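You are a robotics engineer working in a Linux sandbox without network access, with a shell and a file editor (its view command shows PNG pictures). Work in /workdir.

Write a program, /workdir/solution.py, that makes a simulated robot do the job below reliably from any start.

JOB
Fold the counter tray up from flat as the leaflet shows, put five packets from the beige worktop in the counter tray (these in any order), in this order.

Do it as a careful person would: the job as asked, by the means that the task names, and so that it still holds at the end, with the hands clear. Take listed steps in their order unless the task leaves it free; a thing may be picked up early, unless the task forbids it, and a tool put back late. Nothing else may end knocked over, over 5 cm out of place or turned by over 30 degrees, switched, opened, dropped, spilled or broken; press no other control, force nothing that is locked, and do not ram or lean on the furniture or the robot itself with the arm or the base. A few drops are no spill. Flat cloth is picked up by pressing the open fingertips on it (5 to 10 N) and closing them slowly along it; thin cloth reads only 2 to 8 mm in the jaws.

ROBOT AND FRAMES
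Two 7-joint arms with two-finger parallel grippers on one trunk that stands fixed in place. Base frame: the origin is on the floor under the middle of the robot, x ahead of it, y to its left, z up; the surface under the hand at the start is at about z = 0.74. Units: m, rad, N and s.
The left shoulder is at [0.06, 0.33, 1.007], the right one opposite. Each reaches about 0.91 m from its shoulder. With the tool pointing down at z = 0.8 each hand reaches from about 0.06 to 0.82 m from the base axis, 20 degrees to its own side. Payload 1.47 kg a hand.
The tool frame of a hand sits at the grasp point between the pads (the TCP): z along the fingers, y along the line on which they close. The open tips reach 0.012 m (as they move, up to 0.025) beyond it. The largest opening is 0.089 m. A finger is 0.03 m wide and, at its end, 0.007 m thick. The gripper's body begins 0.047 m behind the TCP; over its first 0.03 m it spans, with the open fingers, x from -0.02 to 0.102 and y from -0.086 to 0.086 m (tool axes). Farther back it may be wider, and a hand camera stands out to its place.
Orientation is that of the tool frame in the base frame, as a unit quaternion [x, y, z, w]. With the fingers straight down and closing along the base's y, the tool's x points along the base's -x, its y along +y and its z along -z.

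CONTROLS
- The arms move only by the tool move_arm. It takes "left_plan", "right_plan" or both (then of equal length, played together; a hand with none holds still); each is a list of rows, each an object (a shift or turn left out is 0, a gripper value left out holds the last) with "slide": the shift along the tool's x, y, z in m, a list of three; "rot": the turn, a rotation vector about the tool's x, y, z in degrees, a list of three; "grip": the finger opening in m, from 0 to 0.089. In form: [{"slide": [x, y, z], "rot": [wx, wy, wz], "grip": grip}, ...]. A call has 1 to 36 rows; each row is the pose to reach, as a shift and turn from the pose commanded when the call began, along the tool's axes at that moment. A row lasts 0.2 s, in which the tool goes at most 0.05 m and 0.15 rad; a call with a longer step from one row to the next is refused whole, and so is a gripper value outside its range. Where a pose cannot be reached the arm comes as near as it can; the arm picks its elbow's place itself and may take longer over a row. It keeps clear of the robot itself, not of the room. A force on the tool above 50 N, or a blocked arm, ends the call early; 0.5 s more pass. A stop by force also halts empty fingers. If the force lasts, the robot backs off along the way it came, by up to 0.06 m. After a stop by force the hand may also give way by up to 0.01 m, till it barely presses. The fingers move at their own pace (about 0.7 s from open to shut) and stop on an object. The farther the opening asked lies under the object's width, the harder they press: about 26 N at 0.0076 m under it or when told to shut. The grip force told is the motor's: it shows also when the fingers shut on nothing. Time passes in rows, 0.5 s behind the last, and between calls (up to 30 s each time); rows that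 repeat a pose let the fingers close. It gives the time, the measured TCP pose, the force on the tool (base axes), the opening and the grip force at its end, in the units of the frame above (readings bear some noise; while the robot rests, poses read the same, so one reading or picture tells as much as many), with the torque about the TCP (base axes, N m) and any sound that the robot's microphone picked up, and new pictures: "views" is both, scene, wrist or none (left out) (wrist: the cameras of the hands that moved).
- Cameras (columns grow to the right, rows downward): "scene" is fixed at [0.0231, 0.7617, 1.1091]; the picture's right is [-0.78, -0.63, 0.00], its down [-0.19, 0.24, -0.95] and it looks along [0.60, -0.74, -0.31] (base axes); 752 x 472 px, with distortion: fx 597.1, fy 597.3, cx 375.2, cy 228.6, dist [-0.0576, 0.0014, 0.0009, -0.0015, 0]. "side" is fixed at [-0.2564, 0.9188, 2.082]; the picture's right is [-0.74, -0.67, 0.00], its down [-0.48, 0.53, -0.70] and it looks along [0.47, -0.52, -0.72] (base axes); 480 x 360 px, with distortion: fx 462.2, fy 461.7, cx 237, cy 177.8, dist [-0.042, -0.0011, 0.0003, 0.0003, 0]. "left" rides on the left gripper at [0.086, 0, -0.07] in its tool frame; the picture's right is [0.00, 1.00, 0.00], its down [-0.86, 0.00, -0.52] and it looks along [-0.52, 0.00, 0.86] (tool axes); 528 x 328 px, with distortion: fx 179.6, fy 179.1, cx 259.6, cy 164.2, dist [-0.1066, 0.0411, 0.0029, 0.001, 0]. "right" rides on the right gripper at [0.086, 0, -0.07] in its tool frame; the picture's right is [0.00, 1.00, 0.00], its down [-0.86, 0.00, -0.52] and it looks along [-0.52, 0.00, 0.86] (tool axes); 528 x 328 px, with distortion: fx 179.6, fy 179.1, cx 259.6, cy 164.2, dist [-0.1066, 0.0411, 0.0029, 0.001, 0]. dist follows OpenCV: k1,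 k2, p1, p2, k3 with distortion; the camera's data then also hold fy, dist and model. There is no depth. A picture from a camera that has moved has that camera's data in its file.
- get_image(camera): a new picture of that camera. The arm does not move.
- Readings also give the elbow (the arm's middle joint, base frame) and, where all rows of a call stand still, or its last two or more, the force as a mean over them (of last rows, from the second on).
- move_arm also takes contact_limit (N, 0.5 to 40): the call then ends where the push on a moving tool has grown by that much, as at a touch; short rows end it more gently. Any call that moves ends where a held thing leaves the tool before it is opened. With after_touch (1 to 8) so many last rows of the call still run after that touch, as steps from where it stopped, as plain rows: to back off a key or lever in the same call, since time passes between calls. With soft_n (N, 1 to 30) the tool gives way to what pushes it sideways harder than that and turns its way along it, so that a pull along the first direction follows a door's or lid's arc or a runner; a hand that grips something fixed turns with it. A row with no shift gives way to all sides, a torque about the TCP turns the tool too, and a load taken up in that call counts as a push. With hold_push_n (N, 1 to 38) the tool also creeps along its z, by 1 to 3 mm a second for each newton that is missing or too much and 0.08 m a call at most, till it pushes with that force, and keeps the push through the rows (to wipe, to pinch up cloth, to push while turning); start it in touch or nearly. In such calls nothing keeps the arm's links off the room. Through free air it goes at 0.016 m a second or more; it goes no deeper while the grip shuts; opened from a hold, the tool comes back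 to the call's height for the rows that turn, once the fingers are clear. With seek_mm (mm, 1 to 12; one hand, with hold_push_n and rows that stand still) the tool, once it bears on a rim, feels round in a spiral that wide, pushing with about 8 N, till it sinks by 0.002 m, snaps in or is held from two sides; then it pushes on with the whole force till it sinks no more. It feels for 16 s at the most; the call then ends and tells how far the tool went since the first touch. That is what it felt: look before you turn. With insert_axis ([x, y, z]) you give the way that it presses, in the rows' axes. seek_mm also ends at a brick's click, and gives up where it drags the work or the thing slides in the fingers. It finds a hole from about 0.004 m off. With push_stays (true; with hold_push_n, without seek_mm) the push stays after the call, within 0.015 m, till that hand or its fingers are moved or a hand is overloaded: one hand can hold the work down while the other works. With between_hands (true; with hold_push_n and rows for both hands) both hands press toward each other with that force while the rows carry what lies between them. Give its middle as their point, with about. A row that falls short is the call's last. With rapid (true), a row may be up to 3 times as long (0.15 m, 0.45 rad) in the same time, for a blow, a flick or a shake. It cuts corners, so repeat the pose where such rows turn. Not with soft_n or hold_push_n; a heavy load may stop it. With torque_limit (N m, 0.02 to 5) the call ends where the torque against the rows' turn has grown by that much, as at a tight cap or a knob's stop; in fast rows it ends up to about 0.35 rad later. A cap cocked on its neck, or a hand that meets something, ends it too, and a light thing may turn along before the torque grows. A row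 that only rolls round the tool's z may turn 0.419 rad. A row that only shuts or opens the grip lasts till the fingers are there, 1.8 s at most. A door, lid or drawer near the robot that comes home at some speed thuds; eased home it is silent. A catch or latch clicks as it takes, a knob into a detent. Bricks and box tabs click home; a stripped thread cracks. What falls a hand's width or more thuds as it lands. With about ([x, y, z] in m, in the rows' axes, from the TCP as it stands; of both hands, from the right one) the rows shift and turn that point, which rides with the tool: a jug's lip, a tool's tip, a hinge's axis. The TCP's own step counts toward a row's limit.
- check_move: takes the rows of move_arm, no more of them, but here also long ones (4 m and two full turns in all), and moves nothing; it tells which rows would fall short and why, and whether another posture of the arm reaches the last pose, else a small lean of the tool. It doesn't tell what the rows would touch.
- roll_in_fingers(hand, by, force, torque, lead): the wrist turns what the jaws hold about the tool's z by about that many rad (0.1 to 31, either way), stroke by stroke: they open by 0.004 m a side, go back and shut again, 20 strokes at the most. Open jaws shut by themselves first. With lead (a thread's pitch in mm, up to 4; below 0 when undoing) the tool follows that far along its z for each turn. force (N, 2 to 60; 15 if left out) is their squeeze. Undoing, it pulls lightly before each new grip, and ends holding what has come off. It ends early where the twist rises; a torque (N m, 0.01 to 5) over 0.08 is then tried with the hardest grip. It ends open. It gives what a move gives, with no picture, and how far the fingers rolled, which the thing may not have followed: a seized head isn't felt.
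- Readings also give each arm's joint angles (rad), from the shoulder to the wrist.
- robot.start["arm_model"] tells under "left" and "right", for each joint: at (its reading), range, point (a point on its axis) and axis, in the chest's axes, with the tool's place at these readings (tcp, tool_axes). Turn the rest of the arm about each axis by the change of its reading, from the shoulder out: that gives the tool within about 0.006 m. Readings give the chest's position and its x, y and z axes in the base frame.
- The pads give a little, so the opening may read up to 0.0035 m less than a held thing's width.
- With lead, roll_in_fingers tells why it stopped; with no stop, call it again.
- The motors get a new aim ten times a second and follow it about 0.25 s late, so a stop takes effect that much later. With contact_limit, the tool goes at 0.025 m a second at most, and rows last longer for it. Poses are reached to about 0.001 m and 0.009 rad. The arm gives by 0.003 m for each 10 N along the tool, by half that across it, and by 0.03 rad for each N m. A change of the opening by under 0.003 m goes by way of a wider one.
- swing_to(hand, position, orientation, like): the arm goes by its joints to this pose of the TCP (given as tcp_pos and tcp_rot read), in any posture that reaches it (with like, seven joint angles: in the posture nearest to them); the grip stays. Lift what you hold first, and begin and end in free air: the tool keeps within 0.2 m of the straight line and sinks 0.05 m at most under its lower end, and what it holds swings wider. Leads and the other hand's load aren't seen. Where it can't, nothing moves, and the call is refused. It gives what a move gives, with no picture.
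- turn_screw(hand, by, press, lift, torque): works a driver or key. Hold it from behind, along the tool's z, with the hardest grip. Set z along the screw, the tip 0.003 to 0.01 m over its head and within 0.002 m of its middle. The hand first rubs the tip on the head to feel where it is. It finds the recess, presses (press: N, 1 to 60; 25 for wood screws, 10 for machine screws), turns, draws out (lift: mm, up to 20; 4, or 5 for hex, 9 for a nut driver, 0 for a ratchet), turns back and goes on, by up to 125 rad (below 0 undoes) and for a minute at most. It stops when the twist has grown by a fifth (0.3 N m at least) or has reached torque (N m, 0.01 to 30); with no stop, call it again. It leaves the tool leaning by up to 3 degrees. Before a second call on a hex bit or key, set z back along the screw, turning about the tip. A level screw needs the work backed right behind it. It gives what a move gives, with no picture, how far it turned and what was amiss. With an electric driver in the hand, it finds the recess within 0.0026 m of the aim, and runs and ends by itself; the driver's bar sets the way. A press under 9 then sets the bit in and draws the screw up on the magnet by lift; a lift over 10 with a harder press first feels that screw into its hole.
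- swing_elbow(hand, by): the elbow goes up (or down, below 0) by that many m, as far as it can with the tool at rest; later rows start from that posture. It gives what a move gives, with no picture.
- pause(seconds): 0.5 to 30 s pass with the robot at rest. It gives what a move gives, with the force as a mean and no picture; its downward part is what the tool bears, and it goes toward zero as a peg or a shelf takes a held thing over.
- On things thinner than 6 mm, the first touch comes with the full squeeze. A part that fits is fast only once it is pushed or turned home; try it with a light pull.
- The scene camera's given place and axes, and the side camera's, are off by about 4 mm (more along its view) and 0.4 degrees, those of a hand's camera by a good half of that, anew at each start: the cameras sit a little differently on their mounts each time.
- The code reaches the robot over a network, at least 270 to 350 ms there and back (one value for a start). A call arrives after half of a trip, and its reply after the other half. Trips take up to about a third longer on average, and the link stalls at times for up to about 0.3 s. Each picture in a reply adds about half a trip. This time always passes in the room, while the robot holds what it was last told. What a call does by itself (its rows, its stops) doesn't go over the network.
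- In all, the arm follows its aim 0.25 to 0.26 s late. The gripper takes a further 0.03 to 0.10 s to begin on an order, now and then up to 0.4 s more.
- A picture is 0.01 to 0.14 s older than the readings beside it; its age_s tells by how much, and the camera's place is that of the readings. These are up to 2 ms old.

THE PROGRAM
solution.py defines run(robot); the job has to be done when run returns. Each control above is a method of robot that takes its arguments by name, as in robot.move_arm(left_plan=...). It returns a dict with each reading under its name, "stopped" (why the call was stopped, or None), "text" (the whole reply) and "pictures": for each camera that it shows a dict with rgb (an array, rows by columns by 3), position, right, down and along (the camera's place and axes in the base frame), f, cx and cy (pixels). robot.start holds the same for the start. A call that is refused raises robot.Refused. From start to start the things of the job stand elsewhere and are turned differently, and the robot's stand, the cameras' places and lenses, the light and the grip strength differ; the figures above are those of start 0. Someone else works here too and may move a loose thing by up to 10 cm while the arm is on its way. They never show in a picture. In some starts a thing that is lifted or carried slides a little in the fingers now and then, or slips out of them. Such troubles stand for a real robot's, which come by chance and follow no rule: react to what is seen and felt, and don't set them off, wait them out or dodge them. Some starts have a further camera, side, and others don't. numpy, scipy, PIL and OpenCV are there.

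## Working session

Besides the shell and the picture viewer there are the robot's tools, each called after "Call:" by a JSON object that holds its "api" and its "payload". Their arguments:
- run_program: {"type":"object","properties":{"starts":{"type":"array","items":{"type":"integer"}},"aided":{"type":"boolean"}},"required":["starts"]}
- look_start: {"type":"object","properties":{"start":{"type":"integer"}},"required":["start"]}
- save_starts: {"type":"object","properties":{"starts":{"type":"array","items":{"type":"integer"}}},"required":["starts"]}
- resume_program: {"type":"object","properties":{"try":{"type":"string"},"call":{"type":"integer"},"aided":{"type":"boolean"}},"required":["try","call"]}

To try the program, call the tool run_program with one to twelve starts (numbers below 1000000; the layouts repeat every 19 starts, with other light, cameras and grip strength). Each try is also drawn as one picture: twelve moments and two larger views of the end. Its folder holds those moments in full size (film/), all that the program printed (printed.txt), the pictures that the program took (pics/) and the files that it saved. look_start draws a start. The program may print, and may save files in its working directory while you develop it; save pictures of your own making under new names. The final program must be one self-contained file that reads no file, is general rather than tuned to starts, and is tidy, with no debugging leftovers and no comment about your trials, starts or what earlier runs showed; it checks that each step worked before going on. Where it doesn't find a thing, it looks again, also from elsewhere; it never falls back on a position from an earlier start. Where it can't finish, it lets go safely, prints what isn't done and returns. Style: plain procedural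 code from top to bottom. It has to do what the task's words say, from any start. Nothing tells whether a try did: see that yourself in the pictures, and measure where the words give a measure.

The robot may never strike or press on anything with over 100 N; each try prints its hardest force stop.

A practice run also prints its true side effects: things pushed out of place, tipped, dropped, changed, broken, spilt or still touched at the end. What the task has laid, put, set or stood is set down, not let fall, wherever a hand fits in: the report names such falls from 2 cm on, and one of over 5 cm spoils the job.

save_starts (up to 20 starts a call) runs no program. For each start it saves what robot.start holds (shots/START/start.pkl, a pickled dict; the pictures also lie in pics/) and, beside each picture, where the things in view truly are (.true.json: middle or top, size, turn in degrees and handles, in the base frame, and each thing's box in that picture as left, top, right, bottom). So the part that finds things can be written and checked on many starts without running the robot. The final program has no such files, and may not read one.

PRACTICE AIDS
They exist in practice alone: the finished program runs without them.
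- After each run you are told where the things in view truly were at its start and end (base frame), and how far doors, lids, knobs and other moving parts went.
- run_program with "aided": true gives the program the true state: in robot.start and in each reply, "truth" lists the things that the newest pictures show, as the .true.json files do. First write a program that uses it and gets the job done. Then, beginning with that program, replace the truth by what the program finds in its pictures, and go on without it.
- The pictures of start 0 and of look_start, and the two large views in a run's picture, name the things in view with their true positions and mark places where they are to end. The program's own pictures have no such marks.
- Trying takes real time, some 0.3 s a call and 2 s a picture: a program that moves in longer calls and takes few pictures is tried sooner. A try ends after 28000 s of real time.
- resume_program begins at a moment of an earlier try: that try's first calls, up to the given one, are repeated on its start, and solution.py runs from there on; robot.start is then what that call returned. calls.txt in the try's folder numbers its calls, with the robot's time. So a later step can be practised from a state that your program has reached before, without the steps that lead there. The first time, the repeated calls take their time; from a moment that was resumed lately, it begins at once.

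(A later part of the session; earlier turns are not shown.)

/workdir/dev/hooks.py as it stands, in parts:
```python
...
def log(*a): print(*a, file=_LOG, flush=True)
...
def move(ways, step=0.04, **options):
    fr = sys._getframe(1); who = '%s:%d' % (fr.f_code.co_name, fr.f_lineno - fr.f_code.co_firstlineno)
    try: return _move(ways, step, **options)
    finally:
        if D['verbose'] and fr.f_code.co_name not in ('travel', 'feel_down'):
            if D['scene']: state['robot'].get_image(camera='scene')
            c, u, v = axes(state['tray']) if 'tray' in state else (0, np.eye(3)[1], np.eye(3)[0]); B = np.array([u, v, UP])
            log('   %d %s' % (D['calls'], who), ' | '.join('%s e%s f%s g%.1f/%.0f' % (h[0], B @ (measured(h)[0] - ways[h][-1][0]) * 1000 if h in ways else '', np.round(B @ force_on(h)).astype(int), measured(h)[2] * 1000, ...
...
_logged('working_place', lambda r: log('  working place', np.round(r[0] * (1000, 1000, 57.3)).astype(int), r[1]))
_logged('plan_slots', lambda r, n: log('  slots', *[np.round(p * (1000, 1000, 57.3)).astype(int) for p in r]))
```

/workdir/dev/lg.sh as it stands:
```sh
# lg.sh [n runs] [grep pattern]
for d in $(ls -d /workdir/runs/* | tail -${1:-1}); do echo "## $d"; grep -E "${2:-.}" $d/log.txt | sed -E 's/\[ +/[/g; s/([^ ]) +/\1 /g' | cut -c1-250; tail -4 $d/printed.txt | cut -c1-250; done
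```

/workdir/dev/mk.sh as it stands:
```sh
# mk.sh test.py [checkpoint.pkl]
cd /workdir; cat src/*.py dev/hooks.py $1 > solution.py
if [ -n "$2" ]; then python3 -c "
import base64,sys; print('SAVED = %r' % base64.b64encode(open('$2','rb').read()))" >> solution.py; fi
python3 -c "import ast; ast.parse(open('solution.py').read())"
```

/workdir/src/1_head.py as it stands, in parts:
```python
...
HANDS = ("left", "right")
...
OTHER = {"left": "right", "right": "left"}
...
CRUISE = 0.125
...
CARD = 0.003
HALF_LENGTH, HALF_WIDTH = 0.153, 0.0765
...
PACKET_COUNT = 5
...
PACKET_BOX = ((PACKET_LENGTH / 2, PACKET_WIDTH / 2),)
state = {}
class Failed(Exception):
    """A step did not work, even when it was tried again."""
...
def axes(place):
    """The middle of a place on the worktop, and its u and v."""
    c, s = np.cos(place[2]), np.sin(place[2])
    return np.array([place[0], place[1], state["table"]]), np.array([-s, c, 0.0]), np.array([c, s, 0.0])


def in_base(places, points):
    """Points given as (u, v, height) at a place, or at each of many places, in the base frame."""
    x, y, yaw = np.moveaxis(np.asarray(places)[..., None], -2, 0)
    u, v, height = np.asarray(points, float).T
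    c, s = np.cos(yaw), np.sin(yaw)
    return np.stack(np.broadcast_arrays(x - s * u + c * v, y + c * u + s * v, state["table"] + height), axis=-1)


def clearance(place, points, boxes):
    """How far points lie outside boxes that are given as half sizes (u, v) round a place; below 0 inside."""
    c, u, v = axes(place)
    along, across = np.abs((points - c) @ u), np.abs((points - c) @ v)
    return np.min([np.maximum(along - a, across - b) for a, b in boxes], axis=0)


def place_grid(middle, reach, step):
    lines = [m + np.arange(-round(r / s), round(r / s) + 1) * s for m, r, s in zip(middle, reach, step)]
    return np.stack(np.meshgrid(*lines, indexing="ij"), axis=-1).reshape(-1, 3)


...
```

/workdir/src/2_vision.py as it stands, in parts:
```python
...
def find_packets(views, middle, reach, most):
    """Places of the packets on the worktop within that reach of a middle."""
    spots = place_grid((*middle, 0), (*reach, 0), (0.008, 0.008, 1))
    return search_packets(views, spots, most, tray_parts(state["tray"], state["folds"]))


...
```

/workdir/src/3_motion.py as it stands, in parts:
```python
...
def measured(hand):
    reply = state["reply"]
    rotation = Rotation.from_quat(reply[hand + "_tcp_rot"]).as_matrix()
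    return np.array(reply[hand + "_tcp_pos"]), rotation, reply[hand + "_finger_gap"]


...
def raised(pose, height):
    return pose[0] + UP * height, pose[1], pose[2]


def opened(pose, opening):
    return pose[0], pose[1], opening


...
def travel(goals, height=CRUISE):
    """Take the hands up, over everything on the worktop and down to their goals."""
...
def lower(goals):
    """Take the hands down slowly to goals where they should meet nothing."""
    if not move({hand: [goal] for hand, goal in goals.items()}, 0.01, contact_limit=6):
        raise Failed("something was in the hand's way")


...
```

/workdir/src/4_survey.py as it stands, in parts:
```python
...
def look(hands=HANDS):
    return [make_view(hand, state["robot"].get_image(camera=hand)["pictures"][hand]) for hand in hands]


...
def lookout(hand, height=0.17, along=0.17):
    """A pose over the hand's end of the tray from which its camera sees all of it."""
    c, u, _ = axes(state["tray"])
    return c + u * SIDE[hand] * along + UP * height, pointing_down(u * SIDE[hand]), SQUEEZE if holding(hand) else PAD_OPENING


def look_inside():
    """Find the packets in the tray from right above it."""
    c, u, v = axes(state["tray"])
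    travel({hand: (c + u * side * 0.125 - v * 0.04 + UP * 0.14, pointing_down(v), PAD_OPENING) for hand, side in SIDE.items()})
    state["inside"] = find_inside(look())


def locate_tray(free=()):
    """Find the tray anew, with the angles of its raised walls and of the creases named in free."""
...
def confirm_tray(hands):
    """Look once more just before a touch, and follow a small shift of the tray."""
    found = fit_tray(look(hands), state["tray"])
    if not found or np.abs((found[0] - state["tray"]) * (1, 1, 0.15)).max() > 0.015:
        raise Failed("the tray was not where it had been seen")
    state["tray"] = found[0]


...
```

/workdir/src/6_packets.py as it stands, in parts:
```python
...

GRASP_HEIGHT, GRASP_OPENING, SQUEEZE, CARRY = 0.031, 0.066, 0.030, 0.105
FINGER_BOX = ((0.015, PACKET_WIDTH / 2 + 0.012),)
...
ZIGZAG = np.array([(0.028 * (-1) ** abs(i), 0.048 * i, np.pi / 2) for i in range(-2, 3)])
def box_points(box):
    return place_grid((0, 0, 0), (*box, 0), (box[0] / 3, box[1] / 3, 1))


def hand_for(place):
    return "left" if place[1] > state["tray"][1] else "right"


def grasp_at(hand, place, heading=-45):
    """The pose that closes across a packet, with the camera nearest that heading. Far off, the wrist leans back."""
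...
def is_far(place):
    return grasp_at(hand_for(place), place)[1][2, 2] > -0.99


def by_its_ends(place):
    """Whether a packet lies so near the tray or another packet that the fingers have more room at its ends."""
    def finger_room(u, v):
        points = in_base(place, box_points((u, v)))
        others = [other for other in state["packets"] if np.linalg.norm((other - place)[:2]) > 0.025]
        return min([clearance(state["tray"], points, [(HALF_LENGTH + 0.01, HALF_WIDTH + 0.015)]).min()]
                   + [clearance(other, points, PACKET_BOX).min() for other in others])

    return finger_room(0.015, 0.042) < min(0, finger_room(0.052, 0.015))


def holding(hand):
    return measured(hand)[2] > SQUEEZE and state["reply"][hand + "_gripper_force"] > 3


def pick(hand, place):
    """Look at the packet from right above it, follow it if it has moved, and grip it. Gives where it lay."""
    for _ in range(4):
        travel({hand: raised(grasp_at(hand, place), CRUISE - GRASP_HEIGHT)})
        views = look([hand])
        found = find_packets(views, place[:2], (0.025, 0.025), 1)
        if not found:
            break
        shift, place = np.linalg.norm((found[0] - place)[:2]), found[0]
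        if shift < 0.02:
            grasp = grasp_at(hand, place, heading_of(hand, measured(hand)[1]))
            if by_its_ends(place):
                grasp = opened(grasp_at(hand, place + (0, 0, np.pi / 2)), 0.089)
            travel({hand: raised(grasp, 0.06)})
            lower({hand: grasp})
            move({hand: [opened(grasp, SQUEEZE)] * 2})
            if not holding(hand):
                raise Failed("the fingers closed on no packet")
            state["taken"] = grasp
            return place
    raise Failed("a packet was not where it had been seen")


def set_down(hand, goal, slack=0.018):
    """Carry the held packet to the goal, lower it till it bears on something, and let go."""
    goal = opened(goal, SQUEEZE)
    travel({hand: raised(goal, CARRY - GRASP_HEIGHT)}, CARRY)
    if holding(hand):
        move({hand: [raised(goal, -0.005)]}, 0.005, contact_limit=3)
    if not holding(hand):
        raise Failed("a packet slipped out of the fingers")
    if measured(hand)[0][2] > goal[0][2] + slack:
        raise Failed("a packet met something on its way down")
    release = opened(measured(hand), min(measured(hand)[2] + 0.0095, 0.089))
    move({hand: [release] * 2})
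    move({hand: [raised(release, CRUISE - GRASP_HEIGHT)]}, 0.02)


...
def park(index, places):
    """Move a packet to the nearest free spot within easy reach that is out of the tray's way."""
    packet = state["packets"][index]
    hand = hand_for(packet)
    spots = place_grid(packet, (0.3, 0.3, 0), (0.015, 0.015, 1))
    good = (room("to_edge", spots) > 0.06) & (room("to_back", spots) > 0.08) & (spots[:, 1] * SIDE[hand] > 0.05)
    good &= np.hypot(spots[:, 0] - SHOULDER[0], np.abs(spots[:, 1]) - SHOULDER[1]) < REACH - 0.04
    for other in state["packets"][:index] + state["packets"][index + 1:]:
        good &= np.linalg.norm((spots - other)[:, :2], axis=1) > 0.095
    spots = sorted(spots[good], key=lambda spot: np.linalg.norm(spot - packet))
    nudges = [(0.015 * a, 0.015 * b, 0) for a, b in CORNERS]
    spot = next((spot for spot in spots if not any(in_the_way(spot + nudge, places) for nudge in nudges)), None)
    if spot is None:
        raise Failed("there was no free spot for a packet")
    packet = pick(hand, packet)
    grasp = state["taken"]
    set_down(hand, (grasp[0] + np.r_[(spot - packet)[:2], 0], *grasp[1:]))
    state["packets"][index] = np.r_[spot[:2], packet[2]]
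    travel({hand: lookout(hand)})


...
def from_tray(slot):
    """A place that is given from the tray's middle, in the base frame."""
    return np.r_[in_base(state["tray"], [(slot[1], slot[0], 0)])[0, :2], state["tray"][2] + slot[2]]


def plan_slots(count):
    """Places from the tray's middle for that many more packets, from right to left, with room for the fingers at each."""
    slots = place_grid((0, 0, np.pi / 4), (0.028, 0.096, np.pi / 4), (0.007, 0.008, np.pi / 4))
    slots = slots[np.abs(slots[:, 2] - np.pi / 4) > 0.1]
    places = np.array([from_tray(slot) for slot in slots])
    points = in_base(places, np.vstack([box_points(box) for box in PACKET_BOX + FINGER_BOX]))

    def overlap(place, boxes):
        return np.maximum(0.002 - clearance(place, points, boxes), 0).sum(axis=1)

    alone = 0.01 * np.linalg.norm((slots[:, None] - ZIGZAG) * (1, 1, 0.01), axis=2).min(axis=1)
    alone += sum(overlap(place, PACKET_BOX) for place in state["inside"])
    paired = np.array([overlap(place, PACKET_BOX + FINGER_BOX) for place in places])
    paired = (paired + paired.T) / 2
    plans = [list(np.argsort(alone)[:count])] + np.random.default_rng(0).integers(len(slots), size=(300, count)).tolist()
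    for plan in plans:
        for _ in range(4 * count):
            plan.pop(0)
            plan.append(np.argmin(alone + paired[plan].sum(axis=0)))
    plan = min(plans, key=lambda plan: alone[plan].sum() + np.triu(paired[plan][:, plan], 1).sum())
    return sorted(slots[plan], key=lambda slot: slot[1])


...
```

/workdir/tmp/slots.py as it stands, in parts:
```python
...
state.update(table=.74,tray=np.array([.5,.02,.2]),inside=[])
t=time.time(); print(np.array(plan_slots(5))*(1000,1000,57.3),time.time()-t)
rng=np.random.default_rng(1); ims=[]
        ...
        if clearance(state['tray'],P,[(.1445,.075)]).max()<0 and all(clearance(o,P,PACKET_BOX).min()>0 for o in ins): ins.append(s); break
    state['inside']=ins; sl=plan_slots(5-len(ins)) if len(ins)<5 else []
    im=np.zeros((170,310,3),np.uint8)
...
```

View /workdir/tmp/a.png

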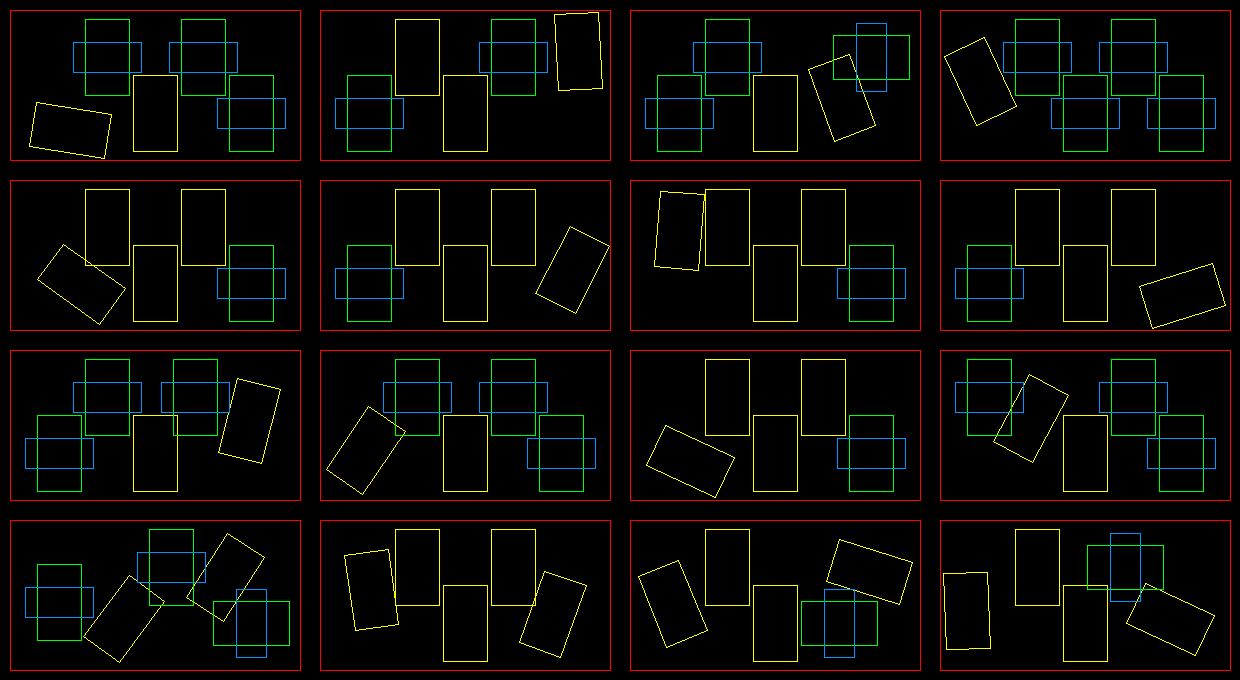

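```bash
cd /workdir; python3 - <<'E'
s=open('src/6_packets.py').read()
a=s.index('    slots = place_grid((0, 0, np.pi / 4)'); b=s.index('    def overlap(')
s=s[:a]+'''    slots = place_grid((0, 0, 5 * np.pi / 8), (0.028, 0.096, 3 * np.pi / 8), (0.007, 0.008, np.pi / 8))
    slots = np.vstack([slots, slots[slots[:, 2] == slots[0, 2]] - (0, 0, np.pi / 8)])
    places = np.array([from_tray(slot) for slot in slots])
    points = in_base(places, np.vstack([box_points(box) for box in PACKET_BOX + FINGER_BOX]))

'''+s[b:]
s=s.replace('''    slots = place_grid((0, 0, 5 * np.pi / 8), (0.028, 0.096, 3 * np.pi / 8), (0.007, 0.008, np.pi / 8))
    slots = np.vstack([slots, slots[slots[:, 2] == slots[0, 2]] - (0, 0, np.pi / 8)])
''','''    spots = place_grid((0, 0, 0), (0.028, 0.096, 0), (0.007, 0.008, 1))
    slots = (spots[:, None] + np.arange(8)[:, None] * (0, 0, np.pi / 8)).reshape(-1, 3)
''')
s=s.replace('''    paired = np.array([overlap(place, PACKET_BOX + FINGER_BOX) for place in places])
    paired = (paired + paired.T) / 2
''','''    paired = np.array([overlap(place, PACKET_BOX + FINGER_BOX) for place in places])
    paired = (paired + paired.T) / 2
''')
open('src/6_packets.py','w').write(s)
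E
python3 - <<'E'
import numpy as np
for a in np.arange(0,91,22.5):
    c,s=np.cos(np.radians(a)),np.sin(np.radians(a))
    print(a,'packet ext u,v',round(38*c+22*s,1),round(38*s+22*c,1),'finger ext',round(15*c+34*s,1),round(15*s+34*c,1))
E
time python3 tmp/slots.py
```

```text
0.0 packet ext u,v 38.0 22.0 finger ext 15.0 34.0
22.5 packet ext u,v 43.5 34.9 finger ext 26.9 37.2
45.0 packet ext u,v 42.4 42.4 finger ext 34.6 34.6
67.5 packet ext u,v 34.9 43.5 finger ext 37.2 26.9
90.0 packet ext u,v 22.0 38.0 finger ext 34.0 15.0
[[ 28. -96.  90.]
 [-28. -48.  90.]
 [ 28.   0.  90.]
 [-28.  48.  90.]
 [ 28.  96.  90.]] 16.68023133277893
real	3m6.967s
user	2m56.526s
sys	0m6.586s
```

View /workdir/tmp/a.png

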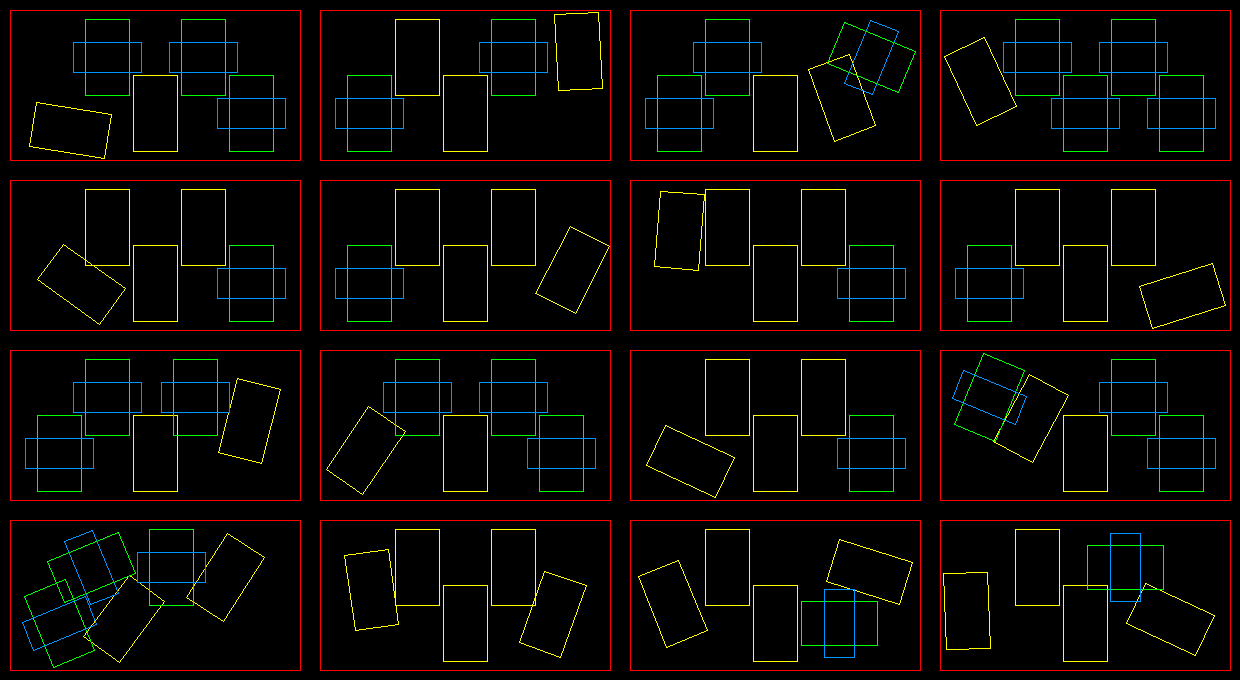

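```bash
cd /workdir; python3 - <<'E'
s=open('src/6_packets.py').read()
s=s.replace('0.031, 0.066, 0.030, 0.105','0.031, 0.062, 0.030, 0.105')
a=s.index('def by_its_ends('); b=s.index('def set_down(')
s=s[:a]+'''def by_its_ends(place):
    """Whether a packet lies so near a wall or another packet that the fingers have more room at its ends."""
    walls = [(HALF_LENGTH - 0.004, HALF_WIDTH)]
    outside = np.sign(clearance(state["tray"], axes(place)[0], walls))
    others = [other for other in state["packets"] + state["inside"] if np.linalg.norm((other - place)[:2]) > 0.025]

    def finger_room(*box):
        points = in_base(place, box_points(box))
        return min([(outside * clearance(state["tray"], points, walls)).min() - 0.012]
                   + [clearance(other, points, PACKET_BOX).min() + 0.008 for other in others])

    return finger_room(0.015, 0.039) < min(0, finger_room(0.052, 0.015) - 0.004)


def holding(hand):
    return measured(hand)[2] > SQUEEZE and state["reply"][hand + "_gripper_force"] > 3


def find_again(hand, place):
    """Look at a packet on the worktop from right above it."""
    for _ in range(4):
        travel({hand: raised(grasp_at(hand, place), CRUISE - GRASP_HEIGHT)})
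        views = look([hand])
        found = find_packets(views, place[:2], (0.025, 0.025), 1)
        if not found:
            break
        shift, place = np.linalg.norm((found[0] - place)[:2]), found[0]
        if shift < 0.015:
            return place
    raise Failed("a packet was not where it had been seen")


def pick(hand, place):
    """Grip the packet at that place. Gives the pose that does."""
    grasp = opened(grasp_at(hand, place + (0, 0, np.pi / 2)), 0.089) if by_its_ends(place) else grasp_at(hand, place)
    travel({hand: raised(grasp, 0.06)})
    lower({hand: grasp})
    move({hand: [opened(grasp, SQUEEZE)] * 2})
    if not holding(hand):
        raise Failed("the fingers closed on no packet")
    state["taken"] = grasp
    return grasp


'''+s[b:]
s=s.replace('''    packet = pick(hand, packet)
    grasp = state["taken"]
''','''    packet = find_again(hand, packet)
    grasp = pick(hand, packet)
''')
a=s.index('def plan_slots(')
s=s[:a]+'''def plan_slots():
    """Places from the tray's middle, from right to left, for the packets that are not yet in it, and how crowded they are."""
    count = PACKET_COUNT - len(state["inside"])
    spots = place_grid((0, 0, 0), (0.028, 0.096, 0), (0.007, 0.008, 1))
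    slots = np.vstack([spots, spots + (0, 0, np.pi / 2)])
    places = np.array([from_tray(slot) for slot in slots])
    points = in_base(places, np.vstack([box_points(box) for box in PACKET_BOX + FINGER_BOX]))

    def overlap(place, boxes):
        return np.maximum(0.002 - clearance(place, points, boxes), 0).sum(axis=1)

    def cost(plan):
        return alone[plan].sum() + np.triu(paired[plan][:, plan], 1).sum()

    alone = 0.01 * np.linalg.norm((slots[:, None] - ZIGZAG) * (1, 1, 0.01), axis=2).min(axis=1)
    alone += sum(overlap(place, PACKET_BOX) for place in state["inside"])
    paired = np.array([overlap(place, PACKET_BOX + FINGER_BOX) for place in places])
    paired = (paired + paired.T) / 2
    plans = [list(np.argsort(alone)[:count])] + np.random.default_rng(0).integers(len(slots), size=(300, count)).tolist()
    for plan in plans:
        for _ in range(4 * count):
            plan.pop(0)
            plan.append(np.argmin(alone + paired[plan].sum(axis=0)))
    plan = min(plans, key=cost)
    return sorted(slots[plan], key=lambda slot: slot[1]), cost(plan)


def straighten():
    """Take the packet that lies most askew in the tray to a place where it leaves room for the rest."""
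    askew = [min(np.linalg.norm((from_tray(slot) - packet)[:2]) for slot in ZIGZAG) for packet in state["inside"]]
    packet = state["inside"].pop(np.argmax(askew))
    goal = min((from_tray(slot) for slot in plan_slots()[0]), key=lambda place: np.linalg.norm((place - packet)[:2]))
    hand = hand_for(packet)
    travel({OTHER[hand]: lookout(OTHER[hand], 0.19, 0.26)})
    turned = np.pi / 2 * by_its_ends(packet)
    pick(hand, packet)
    set_down(hand, grasp_at(hand, goal + (0, 0, turned)))
    state["inside"].append(goal)


def stow(hand, packet, slot):
    """Put a packet in the tray."""
    travel({OTHER[hand]: lookout(OTHER[hand], 0.19, 0.26)})
    packet = find_again(hand, packet)
    if by_its_ends(packet):
        raise Failed("there was no room to grip a packet")
    pick(hand, packet)
    travel({hand: opened(raised(grasp_at(hand, from_tray(slot)), CARRY - GRASP_HEIGHT + CARD), SQUEEZE)}, CARRY)
    if holding(hand):
        confirm_tray(HANDS)
    set_down(hand, raised(grasp_at(hand, from_tray(slot)), CARD))


def fill_tray():
    """Stow the packets from the tray's middle outward, so that none is carried over another, and count them."""
    for index, packet in enumerate(state["packets"]):
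        if is_far(packet) or by_its_ends(packet):
            park(index, [state["tray"]])
    if state["packets"] and plan_slots()[1] > 0.05:
        straighten()
    slots = plan_slots()[0] if state["packets"] else []
    state["packets"].sort(key=lambda packet: abs(packet[1] - state["tray"][1]))
    while state["packets"]:
        hand = hand_for(state["packets"][0])
        count = sum(hand_for(packet) == hand for packet in state["packets"])
        stow(hand, state["packets"][0], slots.pop(count - 1 if hand == "right" else -count))
        state["packets"].pop(0)
    locate_tray()
    look_inside()
    if len(state["inside"]) < PACKET_COUNT:
        raise Failed(f"only {len(state['inside'])} packets were seen in the tray")
'''
open('src/6_packets.py','w').write(s)
s=open('dev/hooks.py').read()
s=s.replace("lambda r, n: log('  slots', *[np.round(p * (1000, 1000, 57.3)).astype(int) for p in r]))","lambda r: log('  slots %.3f' % r[1], *[np.round(p * (1000, 1000, 57.3)).astype(int) for p in r[0]]))")
open('dev/hooks.py','w').write(s)
s=open('tmp/slots.py').read()
s=s.replace("np.array(plan_slots(5))*(1000,1000,57.3)","plan_slots()[1]").replace("sl=plan_slots(5-len(ins)) if len(ins)<5 else []","sl,cst=plan_slots() if len(ins)<5 else ([],0); print(k,round(cst,3),end='; ')")
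open('tmp/slots.py','w').write(s)
E
python3 tmp/slots.py; sh dev/mk.sh dev/full.py
```

```text
0.0 0.74788498878479
0 0.0; 1 0.0; 2 0.094; 3 0.0; 4 0.0; 5 0.0; 6 0.0; 7 0.0; 8 0.016; 9 0.009; 10 0.0; 11 0.096; 12 0.108; 13 0; 14 0.005; 15 0.023; 
```

Call:
{"api": "run_program", "payload": {"starts": [0,1], "aided": true}}

```text
start 0: the program ran to its end; ended at 668 s after 295 calls; force stops 0; side effects: none; picture: runs/063_start0/film.png
truly, at the start (base frame, m): counter tray middle [0.541, 0.069, 0.741], turned -105.0 degrees; packet middle [0.403, 0.381, 0.76], turned -115.0 degrees; counter tray inside top [0.545, 0.068, 0.743], turned -105.0 degrees; packet middle [0.628, 0.394, 0.76], turned -93.0 degrees; packet middle [0.685, -0.355, 0.76], turned -86.0 degrees; packet middle [0.532, -0.256, 0.76], turned -89.0 degrees; packet middle [0.524, 0.405, 0.76], turned -85.0 degrees; counter tray right wall top middle [0.486, -0.133, 0.741], turned to 0.0 degrees (shut 90.0, open 0.0); counter tray right inner wall middle [0.478, -0.162, 0.741], turned to 0.0 degrees (shut 90.0, open 0.0); counter tray right outer wall middle [0.494, -0.105, 0.741], turned to 0.0 degrees (shut 90.0, open 0.0); counter tray right front ear middle [0.394, -0.082, 0.741], turned to 0.0 degrees (shut 90.0, open 0.0); counter tray right back ear middle [0.591, -0.135, 0.741], turned to 0.0 degrees (shut 90.0, open 0.0); counter tray left front ear middle [0.491, 0.274, 0.741], turned to 0.0 degrees (shut 90.0, open 0.0); counter tray front wall middle [0.441, 0.096, 0.741], turned to 0.0 degrees (shut 90.0, open 0.0); counter tray back wall middle [0.641, 0.042, 0.741], turned to 0.0 degrees (shut 90.0, open 0.0); counter tray left outer wall middle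 [0.588, 0.243, 0.741], turned to 0.0 degrees (shut 90.0, open 0.0)
truly, at the end (base frame, m): counter tray middle [0.474, 0.047, 0.741], turned -108.0 degrees; packet middle [0.432, 0.01, 0.763], turned -18.0 degrees; counter tray inside top [0.477, 0.046, 0.743], turned -108.0 degrees; packet middle [0.531, 0.128, 0.763], turned 162.0 degrees; packet middle [0.503, 0.036, 0.763], turned 162.0 degrees; packet middle [0.462, 0.099, 0.763], turned 162.0 degrees; packet middle [0.469, -0.056, 0.763], turned -18.0 degrees; counter tray right wall top middle [0.427, -0.096, 0.794], turned to 93.7 degrees (shut 90.0, open 0.0); counter tray left wall top middle [0.52, 0.19, 0.794], turned to 94.3 degrees (shut 90.0, open 0.0); counter tray right outer wall middle [0.426, -0.099, 0.768], turned to 89.5 degrees (shut 90.0, open 0.0); counter tray left outer wall middle [0.521, 0.193, 0.768], turned to 89.5 degrees (shut 90.0, open 0.0); counter tray right inner wall middle [0.428, -0.092, 0.768], turned to 85.5 degrees (shut 90.0, open 0.0); counter tray right front ear middle [0.386, -0.082, 0.769], turned to 89.6 degrees (shut 90.0, open 0.0); counter tray left inner wall middle [0.519, 0.186, 0.768], turned to 85.0 degrees (shut 90.0, open 0.0); counter tray right back ear middle [0.468, -0.109, 0.768], turned to 89.6 degrees (shut 90.0, open 0.0); counter tray left front ear middle [0.478, 0.203, 0.769], turned to 89.6 degrees (shut 90.0, open 0.0)
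truly, parts that move: counter tray right wall top turns from 90 (shut) to 0 (open) degrees: 0 at the start, 0 to 98.6 on the way, 93.7 at the end; counter tray right inner wall turns from 90 (shut) to 0 (open) degrees: 0 at the start, 0 to 109.4 on the way, 85.5 at the end; counter tray right outer wall turns from 90 (shut) to 0 (open) degrees: 0 at the start, -0.1 to 90.5 on the way, 89.5 at the end; counter tray right front ear turns from 90 (shut) to 0 (open) degrees: 0 at the start, -26.4 to 151.3 on the way, 89.6 at the end; counter tray right back ear turns from 90 (shut) to 0 (open) degrees: 0 at the start, -68.1 to 154.5 on the way, 89.6 at the end; counter tray left front ear turns from 90 (shut) to 0 (open) degrees: 0 at the start, -26.4 to 139.6 on the way, 89.6 at the end; counter tray front wall turns from 90 (shut) to 0 (open) degrees: 0 at the start, 0 to 145.6 on the way, 86.4 at the end; counter tray back wall turns from 90 (shut) to 0 (open) degrees: 0 at the start, 0 to 157.6 on the way, 87.6 at the end
The tray is folded and locked, and five packets lie in it.

start 1: the program ran to its end; ended at 481 s after 243 calls; force stops 0; side effects: none; picture: runs/063_start1/film.png
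truly, at the start (base frame, m): counter tray middle [0.637, 0.084, 0.741], turned -128.0 degrees; packet middle [0.708, 0.396, 0.76], turned -71.0 degrees; counter tray inside top [0.641, 0.081, 0.743], turned -128.0 degrees; packet middle [0.62, -0.347, 0.76], turned -93.0 degrees; packet middle [0.595, 0.409, 0.76], turned -118.0 degrees; packet middle [0.503, -0.229, 0.76], turned -59.0 degrees; packet middle [0.509, 0.39, 0.76], turned -82.0 degrees; counter tray right inner wall middle [0.489, -0.104, 0.741], turned to 0.0 degrees (shut 90.0, open 0.0); counter tray right wall top middle [0.508, -0.081, 0.741], turned to 0.0 degrees (shut 90.0, open 0.0); counter tray right outer wall middle [0.526, -0.058, 0.741], turned to 0.0 degrees (shut 90.0, open 0.0); counter tray right front ear middle [0.443, 0.002, 0.741], turned to 0.0 degrees (shut 90.0, open 0.0); counter tray right back ear middle [0.603, -0.124, 0.741], turned to 0.0 degrees (shut 90.0, open 0.0); counter tray front wall middle [0.556, 0.148, 0.741], turned to 0.0 degrees (shut 90.0, open 0.0); counter tray back wall middle [0.718, 0.02, 0.741], turned to 0.0 degrees (shut 90.0, open 0.0)
truly, at the end (base frame, m): counter tray middle [0.575, -0.1, 0.741], turned -111.0 degrees; packet middle [0.549, -0.438, 0.76], turned -59.0 degrees; counter tray inside top [0.579, -0.102, 0.743], turned -111.0 degrees; packet middle [0.698, -0.373, 0.76], turned -93.0 degrees; packet middle [0.595, 0.409, 0.76], turned -118.0 degrees; packet middle [0.509, 0.39, 0.76], turned -82.0 degrees; packet middle [0.708, 0.396, 0.76], turned -71.0 degrees; counter tray left back ear middle [0.727, 0.034, 0.767], turned to -29.8 degrees (shut 90.0, open 0.0); counter tray right outer wall middle [0.51, -0.268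, 0.742], turned to 0.1 degrees (shut 90.0, open 0.0); counter tray right back ear middle [0.596, -0.301, 0.767], turned to -29.8 degrees (shut 90.0, open 0.0); counter tray right front ear middle [0.429, -0.24, 0.766], turned to -13.3 degrees (shut 90.0, open 0.0); counter tray back wall middle [0.646, -0.128, 0.768], turned to 91.7 degrees (shut 90.0, open 0.0); counter tray left outer wall middle [0.64, 0.068, 0.742], turned to 0.0 degrees (shut 90.0, open 0.0); counter tray front wall middle [0.503, -0.072, 0.768], turned to 87.4 degrees (shut 90.0, open 0.0); counter tray right wall top middle [0.499, -0.296, 0.742], turned to 0.1 degrees (shut 90.0, open 0.0); counter tray left wall top middle [0.651, 0.095, 0.742], turned to 0.0 degrees (shut 90.0, open 0.0)
truly, parts that move: counter tray right inner wall turns from 90 (shut) to 0 (open) degrees: 0 at the start, 0 to 0 on the way, 0 at the end; counter tray right wall top turns from 90 (shut) to 0 (open) degrees: 0 at the start, 0 to 0.1 on the way, 0.1 at the end; counter tray right outer wall turns from 90 (shut) to 0 (open) degrees: 0 at the start, 0 to 0.6 on the way, 0.1 at the end; counter tray right front ear turns from 90 (shut) to 0 (open) degrees: 0 at the start, -27.9 to 0 on the way, -13.3 at the end; counter tray right back ear turns from 90 (shut) to 0 (open) degrees: 0 at the start, -55.4 to 0 on the way, -29.8 at the end; counter tray front wall turns from 90 (shut) to 0 (open) degrees: 0 at the start, 0 to 146.6 on the way, 87.4 at the end; counter tray back wall turns from 90 (shut) to 0 (open) degrees: 0 at the start, 0 to 153.7 on the way, 91.7 at the end; counter tray left front ear turns from 90 (shut) to 0 (open) degrees: 0 at the start, -27.9 to 0 on the way, -13.3 at the end
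Stopped: a pose was out of reach. Not done: fold the left ears in; fold the right ears in; lift the edges of the end flaps; roll the left end over and lock it; roll the right end over and lock it; put five packets in the tray.
```

```bash
cd /workdir; sh dev/lg.sh 2 '^==|FAIL|NOFIT|heard|survey|located|parked|working|stock|inside|slots|REACH|now'
```

```text
## /workdir/runs/063_start0
survey [540 69 -15] err [-0.7 -0.5 -0.2] mounts [2.1 -1. 0.7 1.2 2.2 -0.7] [2. 1.5 -3.3 4.1 1.8 0.1] packets [1 1 1] [3 -1 0] [1 -2 -1] [2 -2 -1] [-7 1 -3]
== g W 0 0 | L E ? 0 F 0 0 0 | R E 0 0 F 0 0 0 call 12 t=16
  working place [515 50 -19] right
      STOP 19 stopped in row 16 (right hand): the force on the tool changed by as much as was asked; the commanded pose now lies on the row's li
  parked [563 -285 0]
      STOP 29 stopped in row 16 (left hand): the force on the tool changed by as much as was asked; the commanded pose now lies on the row's lin
  parked [629 437 -3]
  located 35 [541 69 -15] err [-0. -0.1 -0.4] share 0.91 sd [0.2 0.3 0.1] wall-1=0 wall1=0 || W 0 0 | L E 0 0 F 0 0 0 | R E 0 0 F 0 0 0
  located 52 [514 49 -19] err [-0.7 -1.1 0.3] share 0.95 sd [0.2 0.3 0.1] wall-1=0 wall1=0 || W 0 0 | L E 0 0 F 0 0 -0 | R E 0 0 F 0 0 -0
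  working place [514 49 -19] right
  located 55 [514 49 -19] err [-0.7 -0.7 0.3] share 0.91 sd [0.2 0.3 0.1] wall-1=0 wall1=0 || W 0 0 | L E 0 0 F 0 0 -0 | R E 0 0 F 0 0 -0
== make_room W 0 0 | L E 0 0 F 0 0 -0 | R E 0 0 F 0 0 -0 call 55 t=90
  located 70 [513 50 -19] err [-0.2 -0. -0.4] share 0.93 sd [0.4 0.3 0.1] wall-1=16 wall1=11 || W 10 15 | L E 0 0 F 0 0 -0 | R E 0 0 F 0 0 -0
== pry_walls W 10 15 | L E 0 0 F 0 0 -0 | R E 0 0 F 0 0 -0 call 70 t=114
  located 90 [510 50 -20] err [0.4 -0.6 -0.2] share 0.94 sd [0.3 0.3 0.1] ear1-1=-40 ear11=-39 wall-1=18 wall1=94 || W 94 15 | L E -38 0 F 0 0 -0 | R E -38 0 F 0 -0 -0
== fold_wall(1,) W 94 15 | L E -38 0 F 0 0 -0 | R E -38 0 F 0 -0 -0 call 90 t=186
  located 114 [503 48 -21] err [0.6 -0.5 -0.3] share 0.97 sd [0.3 0.3 0.1] ear-1-1=-14 ear-11=-14 wall-1=86 wall1=94 || W 94 87 | L E -38 -12 F 0 -0 -0 | R E -38 -12 F 0 -0 -0
== fold_wall(-1,) W 94 87 | L E -38 -12 F 0 -0 -0 | R E -38 -12 F 0 -0 -0 call 114 t=259
  located 135 [495 48 -19] err [0.4 -0.3 0.3] share 0.98 sd [0.3 0.3 0.1] ear-11=86 ear11=86 wall-1=84 wall1=86 || W 86 85 | L E 97 81 F -0 0 0 | R E -38 -12 F 0 -0 -0
== fold_ears('left',) W 86 85 | L E 97 81 F -0 0 0 | R E -38 -12 F 0 -0 -0 call 135 t=312
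  located 154 [487 50 -19] err [0.4 -0.7 -0.6] share 0.95 sd [0.3 0.3 0.1] ear-1-1=86 ear1-1=86 wall-1=83 wall1=87 || W 87 83 | L E 97 81 F 0 0 0 | R E 91 88 F 0 -0 -0
== fold_ears('right',) W 87 83 | L E 97 81 F 0 0 0 | R E 91 88 F 0 -0 -0 call 154 t=364
  located 169 [486 49 -19] err [-0.4 -0.1 -0.6] share 1.04 sd [0.3 0.3 0.1] inner-1=7 inner1=18 wall-1=83 wall1=87 || W 87 83 | L E 97 81 F -0 2 11 | R E 91 88 F 0 2 13
== pry_ends W 87 83 | L E 97 81 F -0 2 11 | R E 91 88 F 0 2 13 call 169 t=390
      heard click, click
  located 195 [481 45 -18] err [0.6 -0.3 -0.4] share 0.90 sd [0.5 0.3 0.1] wall-1=86 wall1=88 || W 87 83 | L E 90 90 F 90 94 85 | R E 90 88 F 0 2 13
== fold_end('left',) W 87 83 | L E 90 90 F 90 94 85 | R E 90 88 F 0 2 13 call 195 t=454
      heard click, click
  located 222 [474 47 -18] err [0. -0.3 -0.2] share 1.00 sd [0.6 0.3 0.2] wall-1=86 wall1=87 || W 88 86 | L E 90 90 F 90 94 85 | R E 90 90 F 90 94 86
== fold_end('right',) W 88 86 | L E 90 90 F 90 94 85 | R E 90 90 F 90 94 86 call 222 t=520
  slots 0.000 [28 -96 90] [-28 -48 90] [28 0 90] [-28 48 90] [28 96 90]
  slots 0.000 [28 -96 90] [-28 -48 90] [28 0 90] [-28 48 90] [28 96 90]
      STOP 234 stopped in row 16 (right hand): the force on the tool changed by as much as was asked; the commanded pose now lies on the row's li
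      STOP 247 stopped in row 16 (left hand): the force on the tool changed by as much as was asked; the commanded pose now lies on the row's lin
      STOP 260 stopped in row 16 (left hand): the force on the tool changed by as much as was asked; the commanded pose now lies on the row's lin
      STOP 273 stopped in row 16 (left hand): the force on the tool changed by as much as was asked; the commanded pose now lies on the row's lin
      STOP 286 stopped in row 16 (right hand): the force on the tool changed by as much as was asked; the commanded pose now lies on the row's li
  located 291 [474 47 -18] err [-0.2 -0.1 -0.2] share 0.94 sd [0.6 0.3 0.2] wall-1=86 wall1=87 || W 88 86 | L E 90 90 F 90 94 85 | R E 90 90 F 90 94 86
  inside 5 [0 0 -1] [0 -1 -2] [-3 0 -31] [-4 -3 1] [-2 -2 0]
== fill_tray W 88 86 | L E 90 90 F 90 94 85 | R E 90 90 F 90 94 86 call 294 t=663
The tray is folded and locked, and five packets lie in it.
## /workdir/runs/063_start1
survey [635 83 -38] err [-1.5 -0.9 0.1] mounts [1.4 0.1 1.1 -2.5 2.2 -3. ] [-0.7 -1.6 1.4 3.9 -1.3 2.3] packets [1 1 0] [1 2 2] [1 -3 0] [2 -1 -1] [-7 -3 0]
== g W 0 0 | L E ? 0 F 0 0 ? | R E 0 0 F 0 0 0 call 13 t=25
  working place [575 -100 -21] right
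      STOP 20 stopped in row 16 (right hand): the force on the tool changed by as much as was asked; the commanded pose now lies on the row's li
  parked [549 -438 31]
      STOP 31 stopped in row 16 (right hand): the force on the tool changed by as much as was asked; the commanded pose now lies on the row's li
  parked [696 -375 -3]
  located 37 [638 83 -38] err [0.5 -0.6 -0.1] share 0.95 sd [0.3 0.3 0.1] wall-1=0 wall1=0 || W 0 0 | L E ? 0 F 0 0 0 | R E 0 0 F 0 0 0
  located 54 [577 -100 -21] err [0.5 -0.8 -0.4] share 0.93 sd [0.3 0.3 0.1] wall-1=0 wall1=0 || W 0 0 | L E 0 0 F 0 -0 0 | R E 0 0 F 0 0 0
  working place [577 -100 -21] right
  located 57 [577 -100 -21] err [0.4 -0.6 -0.3] share 0.93 sd [0.3 0.3 0.1] wall-1=0 wall1=0 || W 0 0 | L E 0 0 F 0 -0 0 | R E 0 0 F 0 0 0
== make_room W 0 0 | L E 0 0 F 0 -0 0 | R E 0 0 F 0 0 0 call 57 t=112
  located 72 [575 -99 -22] err [0.3 -0.7 0.2] share 0.91 sd [0.4 0.3 0.1] wall-1=1 wall1=-1 || W 1 1 | L E -0 -0 F -0 0 0 | R E -0 -0 F -0 0 0
FAILED 72 an edge of the card stayed flat [('pry_walls', 773), ('pry', 769)] W 1 1 | L E -0 -0 F -0 0 0 | R E -0 -0 F -0 0 0
   now W 1 1 | L E -0 -0 F -0 0 0 | R E -0 -0 F -0 0 0
  located 78 [575 -99 -22] err [0.5 -0.8 0.2] share 0.95 sd [0.2 0.3 0.1] wall-1=1 wall1=-1 || W 1 1 | L E -0 -0 F -0 0 0 | R E -0 -0 F -0 0 0
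  stock 0 [551 -436 32] [696 -372 -2] [512 387 6] [597 402 -30] [702 390 21]
  working place [575 -99 -22] right
  located 94 [575 -99 -22] err [0.3 -1. 0.2] share 0.91 sd [0.3 0.3 0.1] wall-1=1 wall1=-1 || W 1 1 | L E -0 -0 F -0 0 0 | R E -0 -0 F -0 0 0
  located 109 [574 -98 -23] err [0.7 -0.4 0.4] share 0.93 sd [0.4 0.3 0.1] wall-1=16 wall1=9 || W 11 15 | L E -0 -0 F 0 0 0 | R E -0 -0 F 0 0 0
== pry_walls W 11 15 | L E -0 -0 F 0 0 0 | R E -0 -0 F 0 0 0 call 109 t=192
  located 128 [571 -97 -23] err [0.5 -0.4 -0.3] share 0.97 sd [0.3 0.3 0.1] ear1-1=-30 ear11=-30 wall-1=15 wall1=92 || W 92 15 | L E -30 -0 F 0 0 0 | R E -30 -0 F 0 0 -0
== fold_wall(1,) W 92 15 | L E -30 -0 F 0 0 0 | R E -30 -0 F 0 0 -0 call 128 t=263
  located 154 [562 -96 -24] err [0.5 0.1 -0.2] share 0.96 sd [0.3 0.3 0.1] ear-1-1=-14 ear-11=-13 wall-1=86 wall1=92 || W 92 88 | L E -30 -13 F 0 -0 -0 | R E -30 -13 F 0 0 -0
== fold_wall(-1,) W 92 88 | L E -30 -13 F 0 -0 -0 | R E -30 -13 F 0 0 -0 call 154 t=340
      REACH left hand out of reach, approached as far as the arm can: row 6 (row 6: the arm is stretched; short by 0.023 m and 0.017 rad)
FAILED 161 a pose was out of reach [('fold_ears', 833), ('travel', 537), ('move', 1274), ('move', 502)] W 92 88 | L E -30 -13 F 0 -0 -0 | R E -30 -13 F 0 0 -0
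   now W 92 88 | L E -30 -13 F 0 -0 -0 | R E -30 -13 F 0 0 -0
  located 168 [560 -96 -24] err [0.5 -0. -0.2] share 0.96 sd [0.3 0.3 0.1] wall-1=86 wall1=92 || W 92 88 | L E -30 -13 F 0 -0 -0 | R E -30 -13 F 0 0 -0
  stock 0 [551 -436 32] [693 -372 -3] [512 387 7] [597 403 -29] [702 390 20]
  working place [575 -100 -21] right
  located 183 [561 -96 -24] err [0.6 -0. -0.3] share 0.96 sd [0.3 0.3 0.1] wall-1=86 wall1=92 || W 92 88 | L E -30 -13 F 0 -0 -0 | R E -30 -13 F 0 0 -0
  located 200 [576 -101 -21] err [0.8 -0.7 -0.1] share 0.93 sd [0.2 0.3 0.1] wall-1=86 wall1=91 || W 92 88 | L E -30 -13 F 0 0 -0 | R E -30 -13 F 0 0 0
  working place [576 -101 -21] right
  located 203 [576 -101 -21] err [0.9 -0.5 -0.1] share 0.94 sd [0.3 0.3 0.1] wall-1=86 wall1=91 || W 92 88 | L E -30 -13 F 0 0 -0 | R E -30 -13 F 0 0 0
      REACH left hand out of reach, approached as far as the arm can: row 5 (row 5: the arm is stretched; short by 0.009 m and 0.0 rad)
FAILED 210 a pose was out of reach [('fold_ears', 833), ('travel', 537), ('move', 1274), ('move', 502)] W 92 87 | L E -30 -13 F 0 0 -0 | R E -30 -13 F 0 0 0
   now W 92 87 | L E -30 -13 F 0 0 -0 | R E -30 -13 F 0 0 0
  located 217 [576 -100 -21] err [0.8 -0.3 -0.1] share 0.97 sd [0.3 0.3 0.1] wall-1=86 wall1=91 || W 92 87 | L E -30 -13 F 0 0 -0 | R E -30 -13 F 0 0 0
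  stock 0 [551 -436 31] [697 -372 -2] [512 387 6] [597 402 -30] [702 390 21]
  working place [576 -100 -21] right
  located 232 [576 -100 -21] err [1. -0.3 -0.1] share 0.90 sd [0.3 0.3 0.1] wall-1=86 wall1=91 || W 92 87 | L E -30 -13 F 0 0 -0 | R E -30 -13 F 0 0 0
      REACH left hand out of reach, approached as far as the arm can: row 5 (row 5: the arm is stretched; short by 0.009 m and 0.0 rad)
FAILED 239 a pose was out of reach [('fold_ears', 833), ('travel', 537), ('move', 1274), ('move', 502)] W 92 87 | L E -30 -13 F 0 0 -0 | R E -30 -13 F 0 0 0
   now W 92 87 | L E -30 -13 F 0 0 -0 | R E -30 -13 F 0 0 0
Stopped: a pose was out of reach. Not done: fold the left ears in; fold the right ears in; lift the edges of the end flaps; roll the left end over and lock it; roll the right end over and lock it; put five packets in the tray.
```

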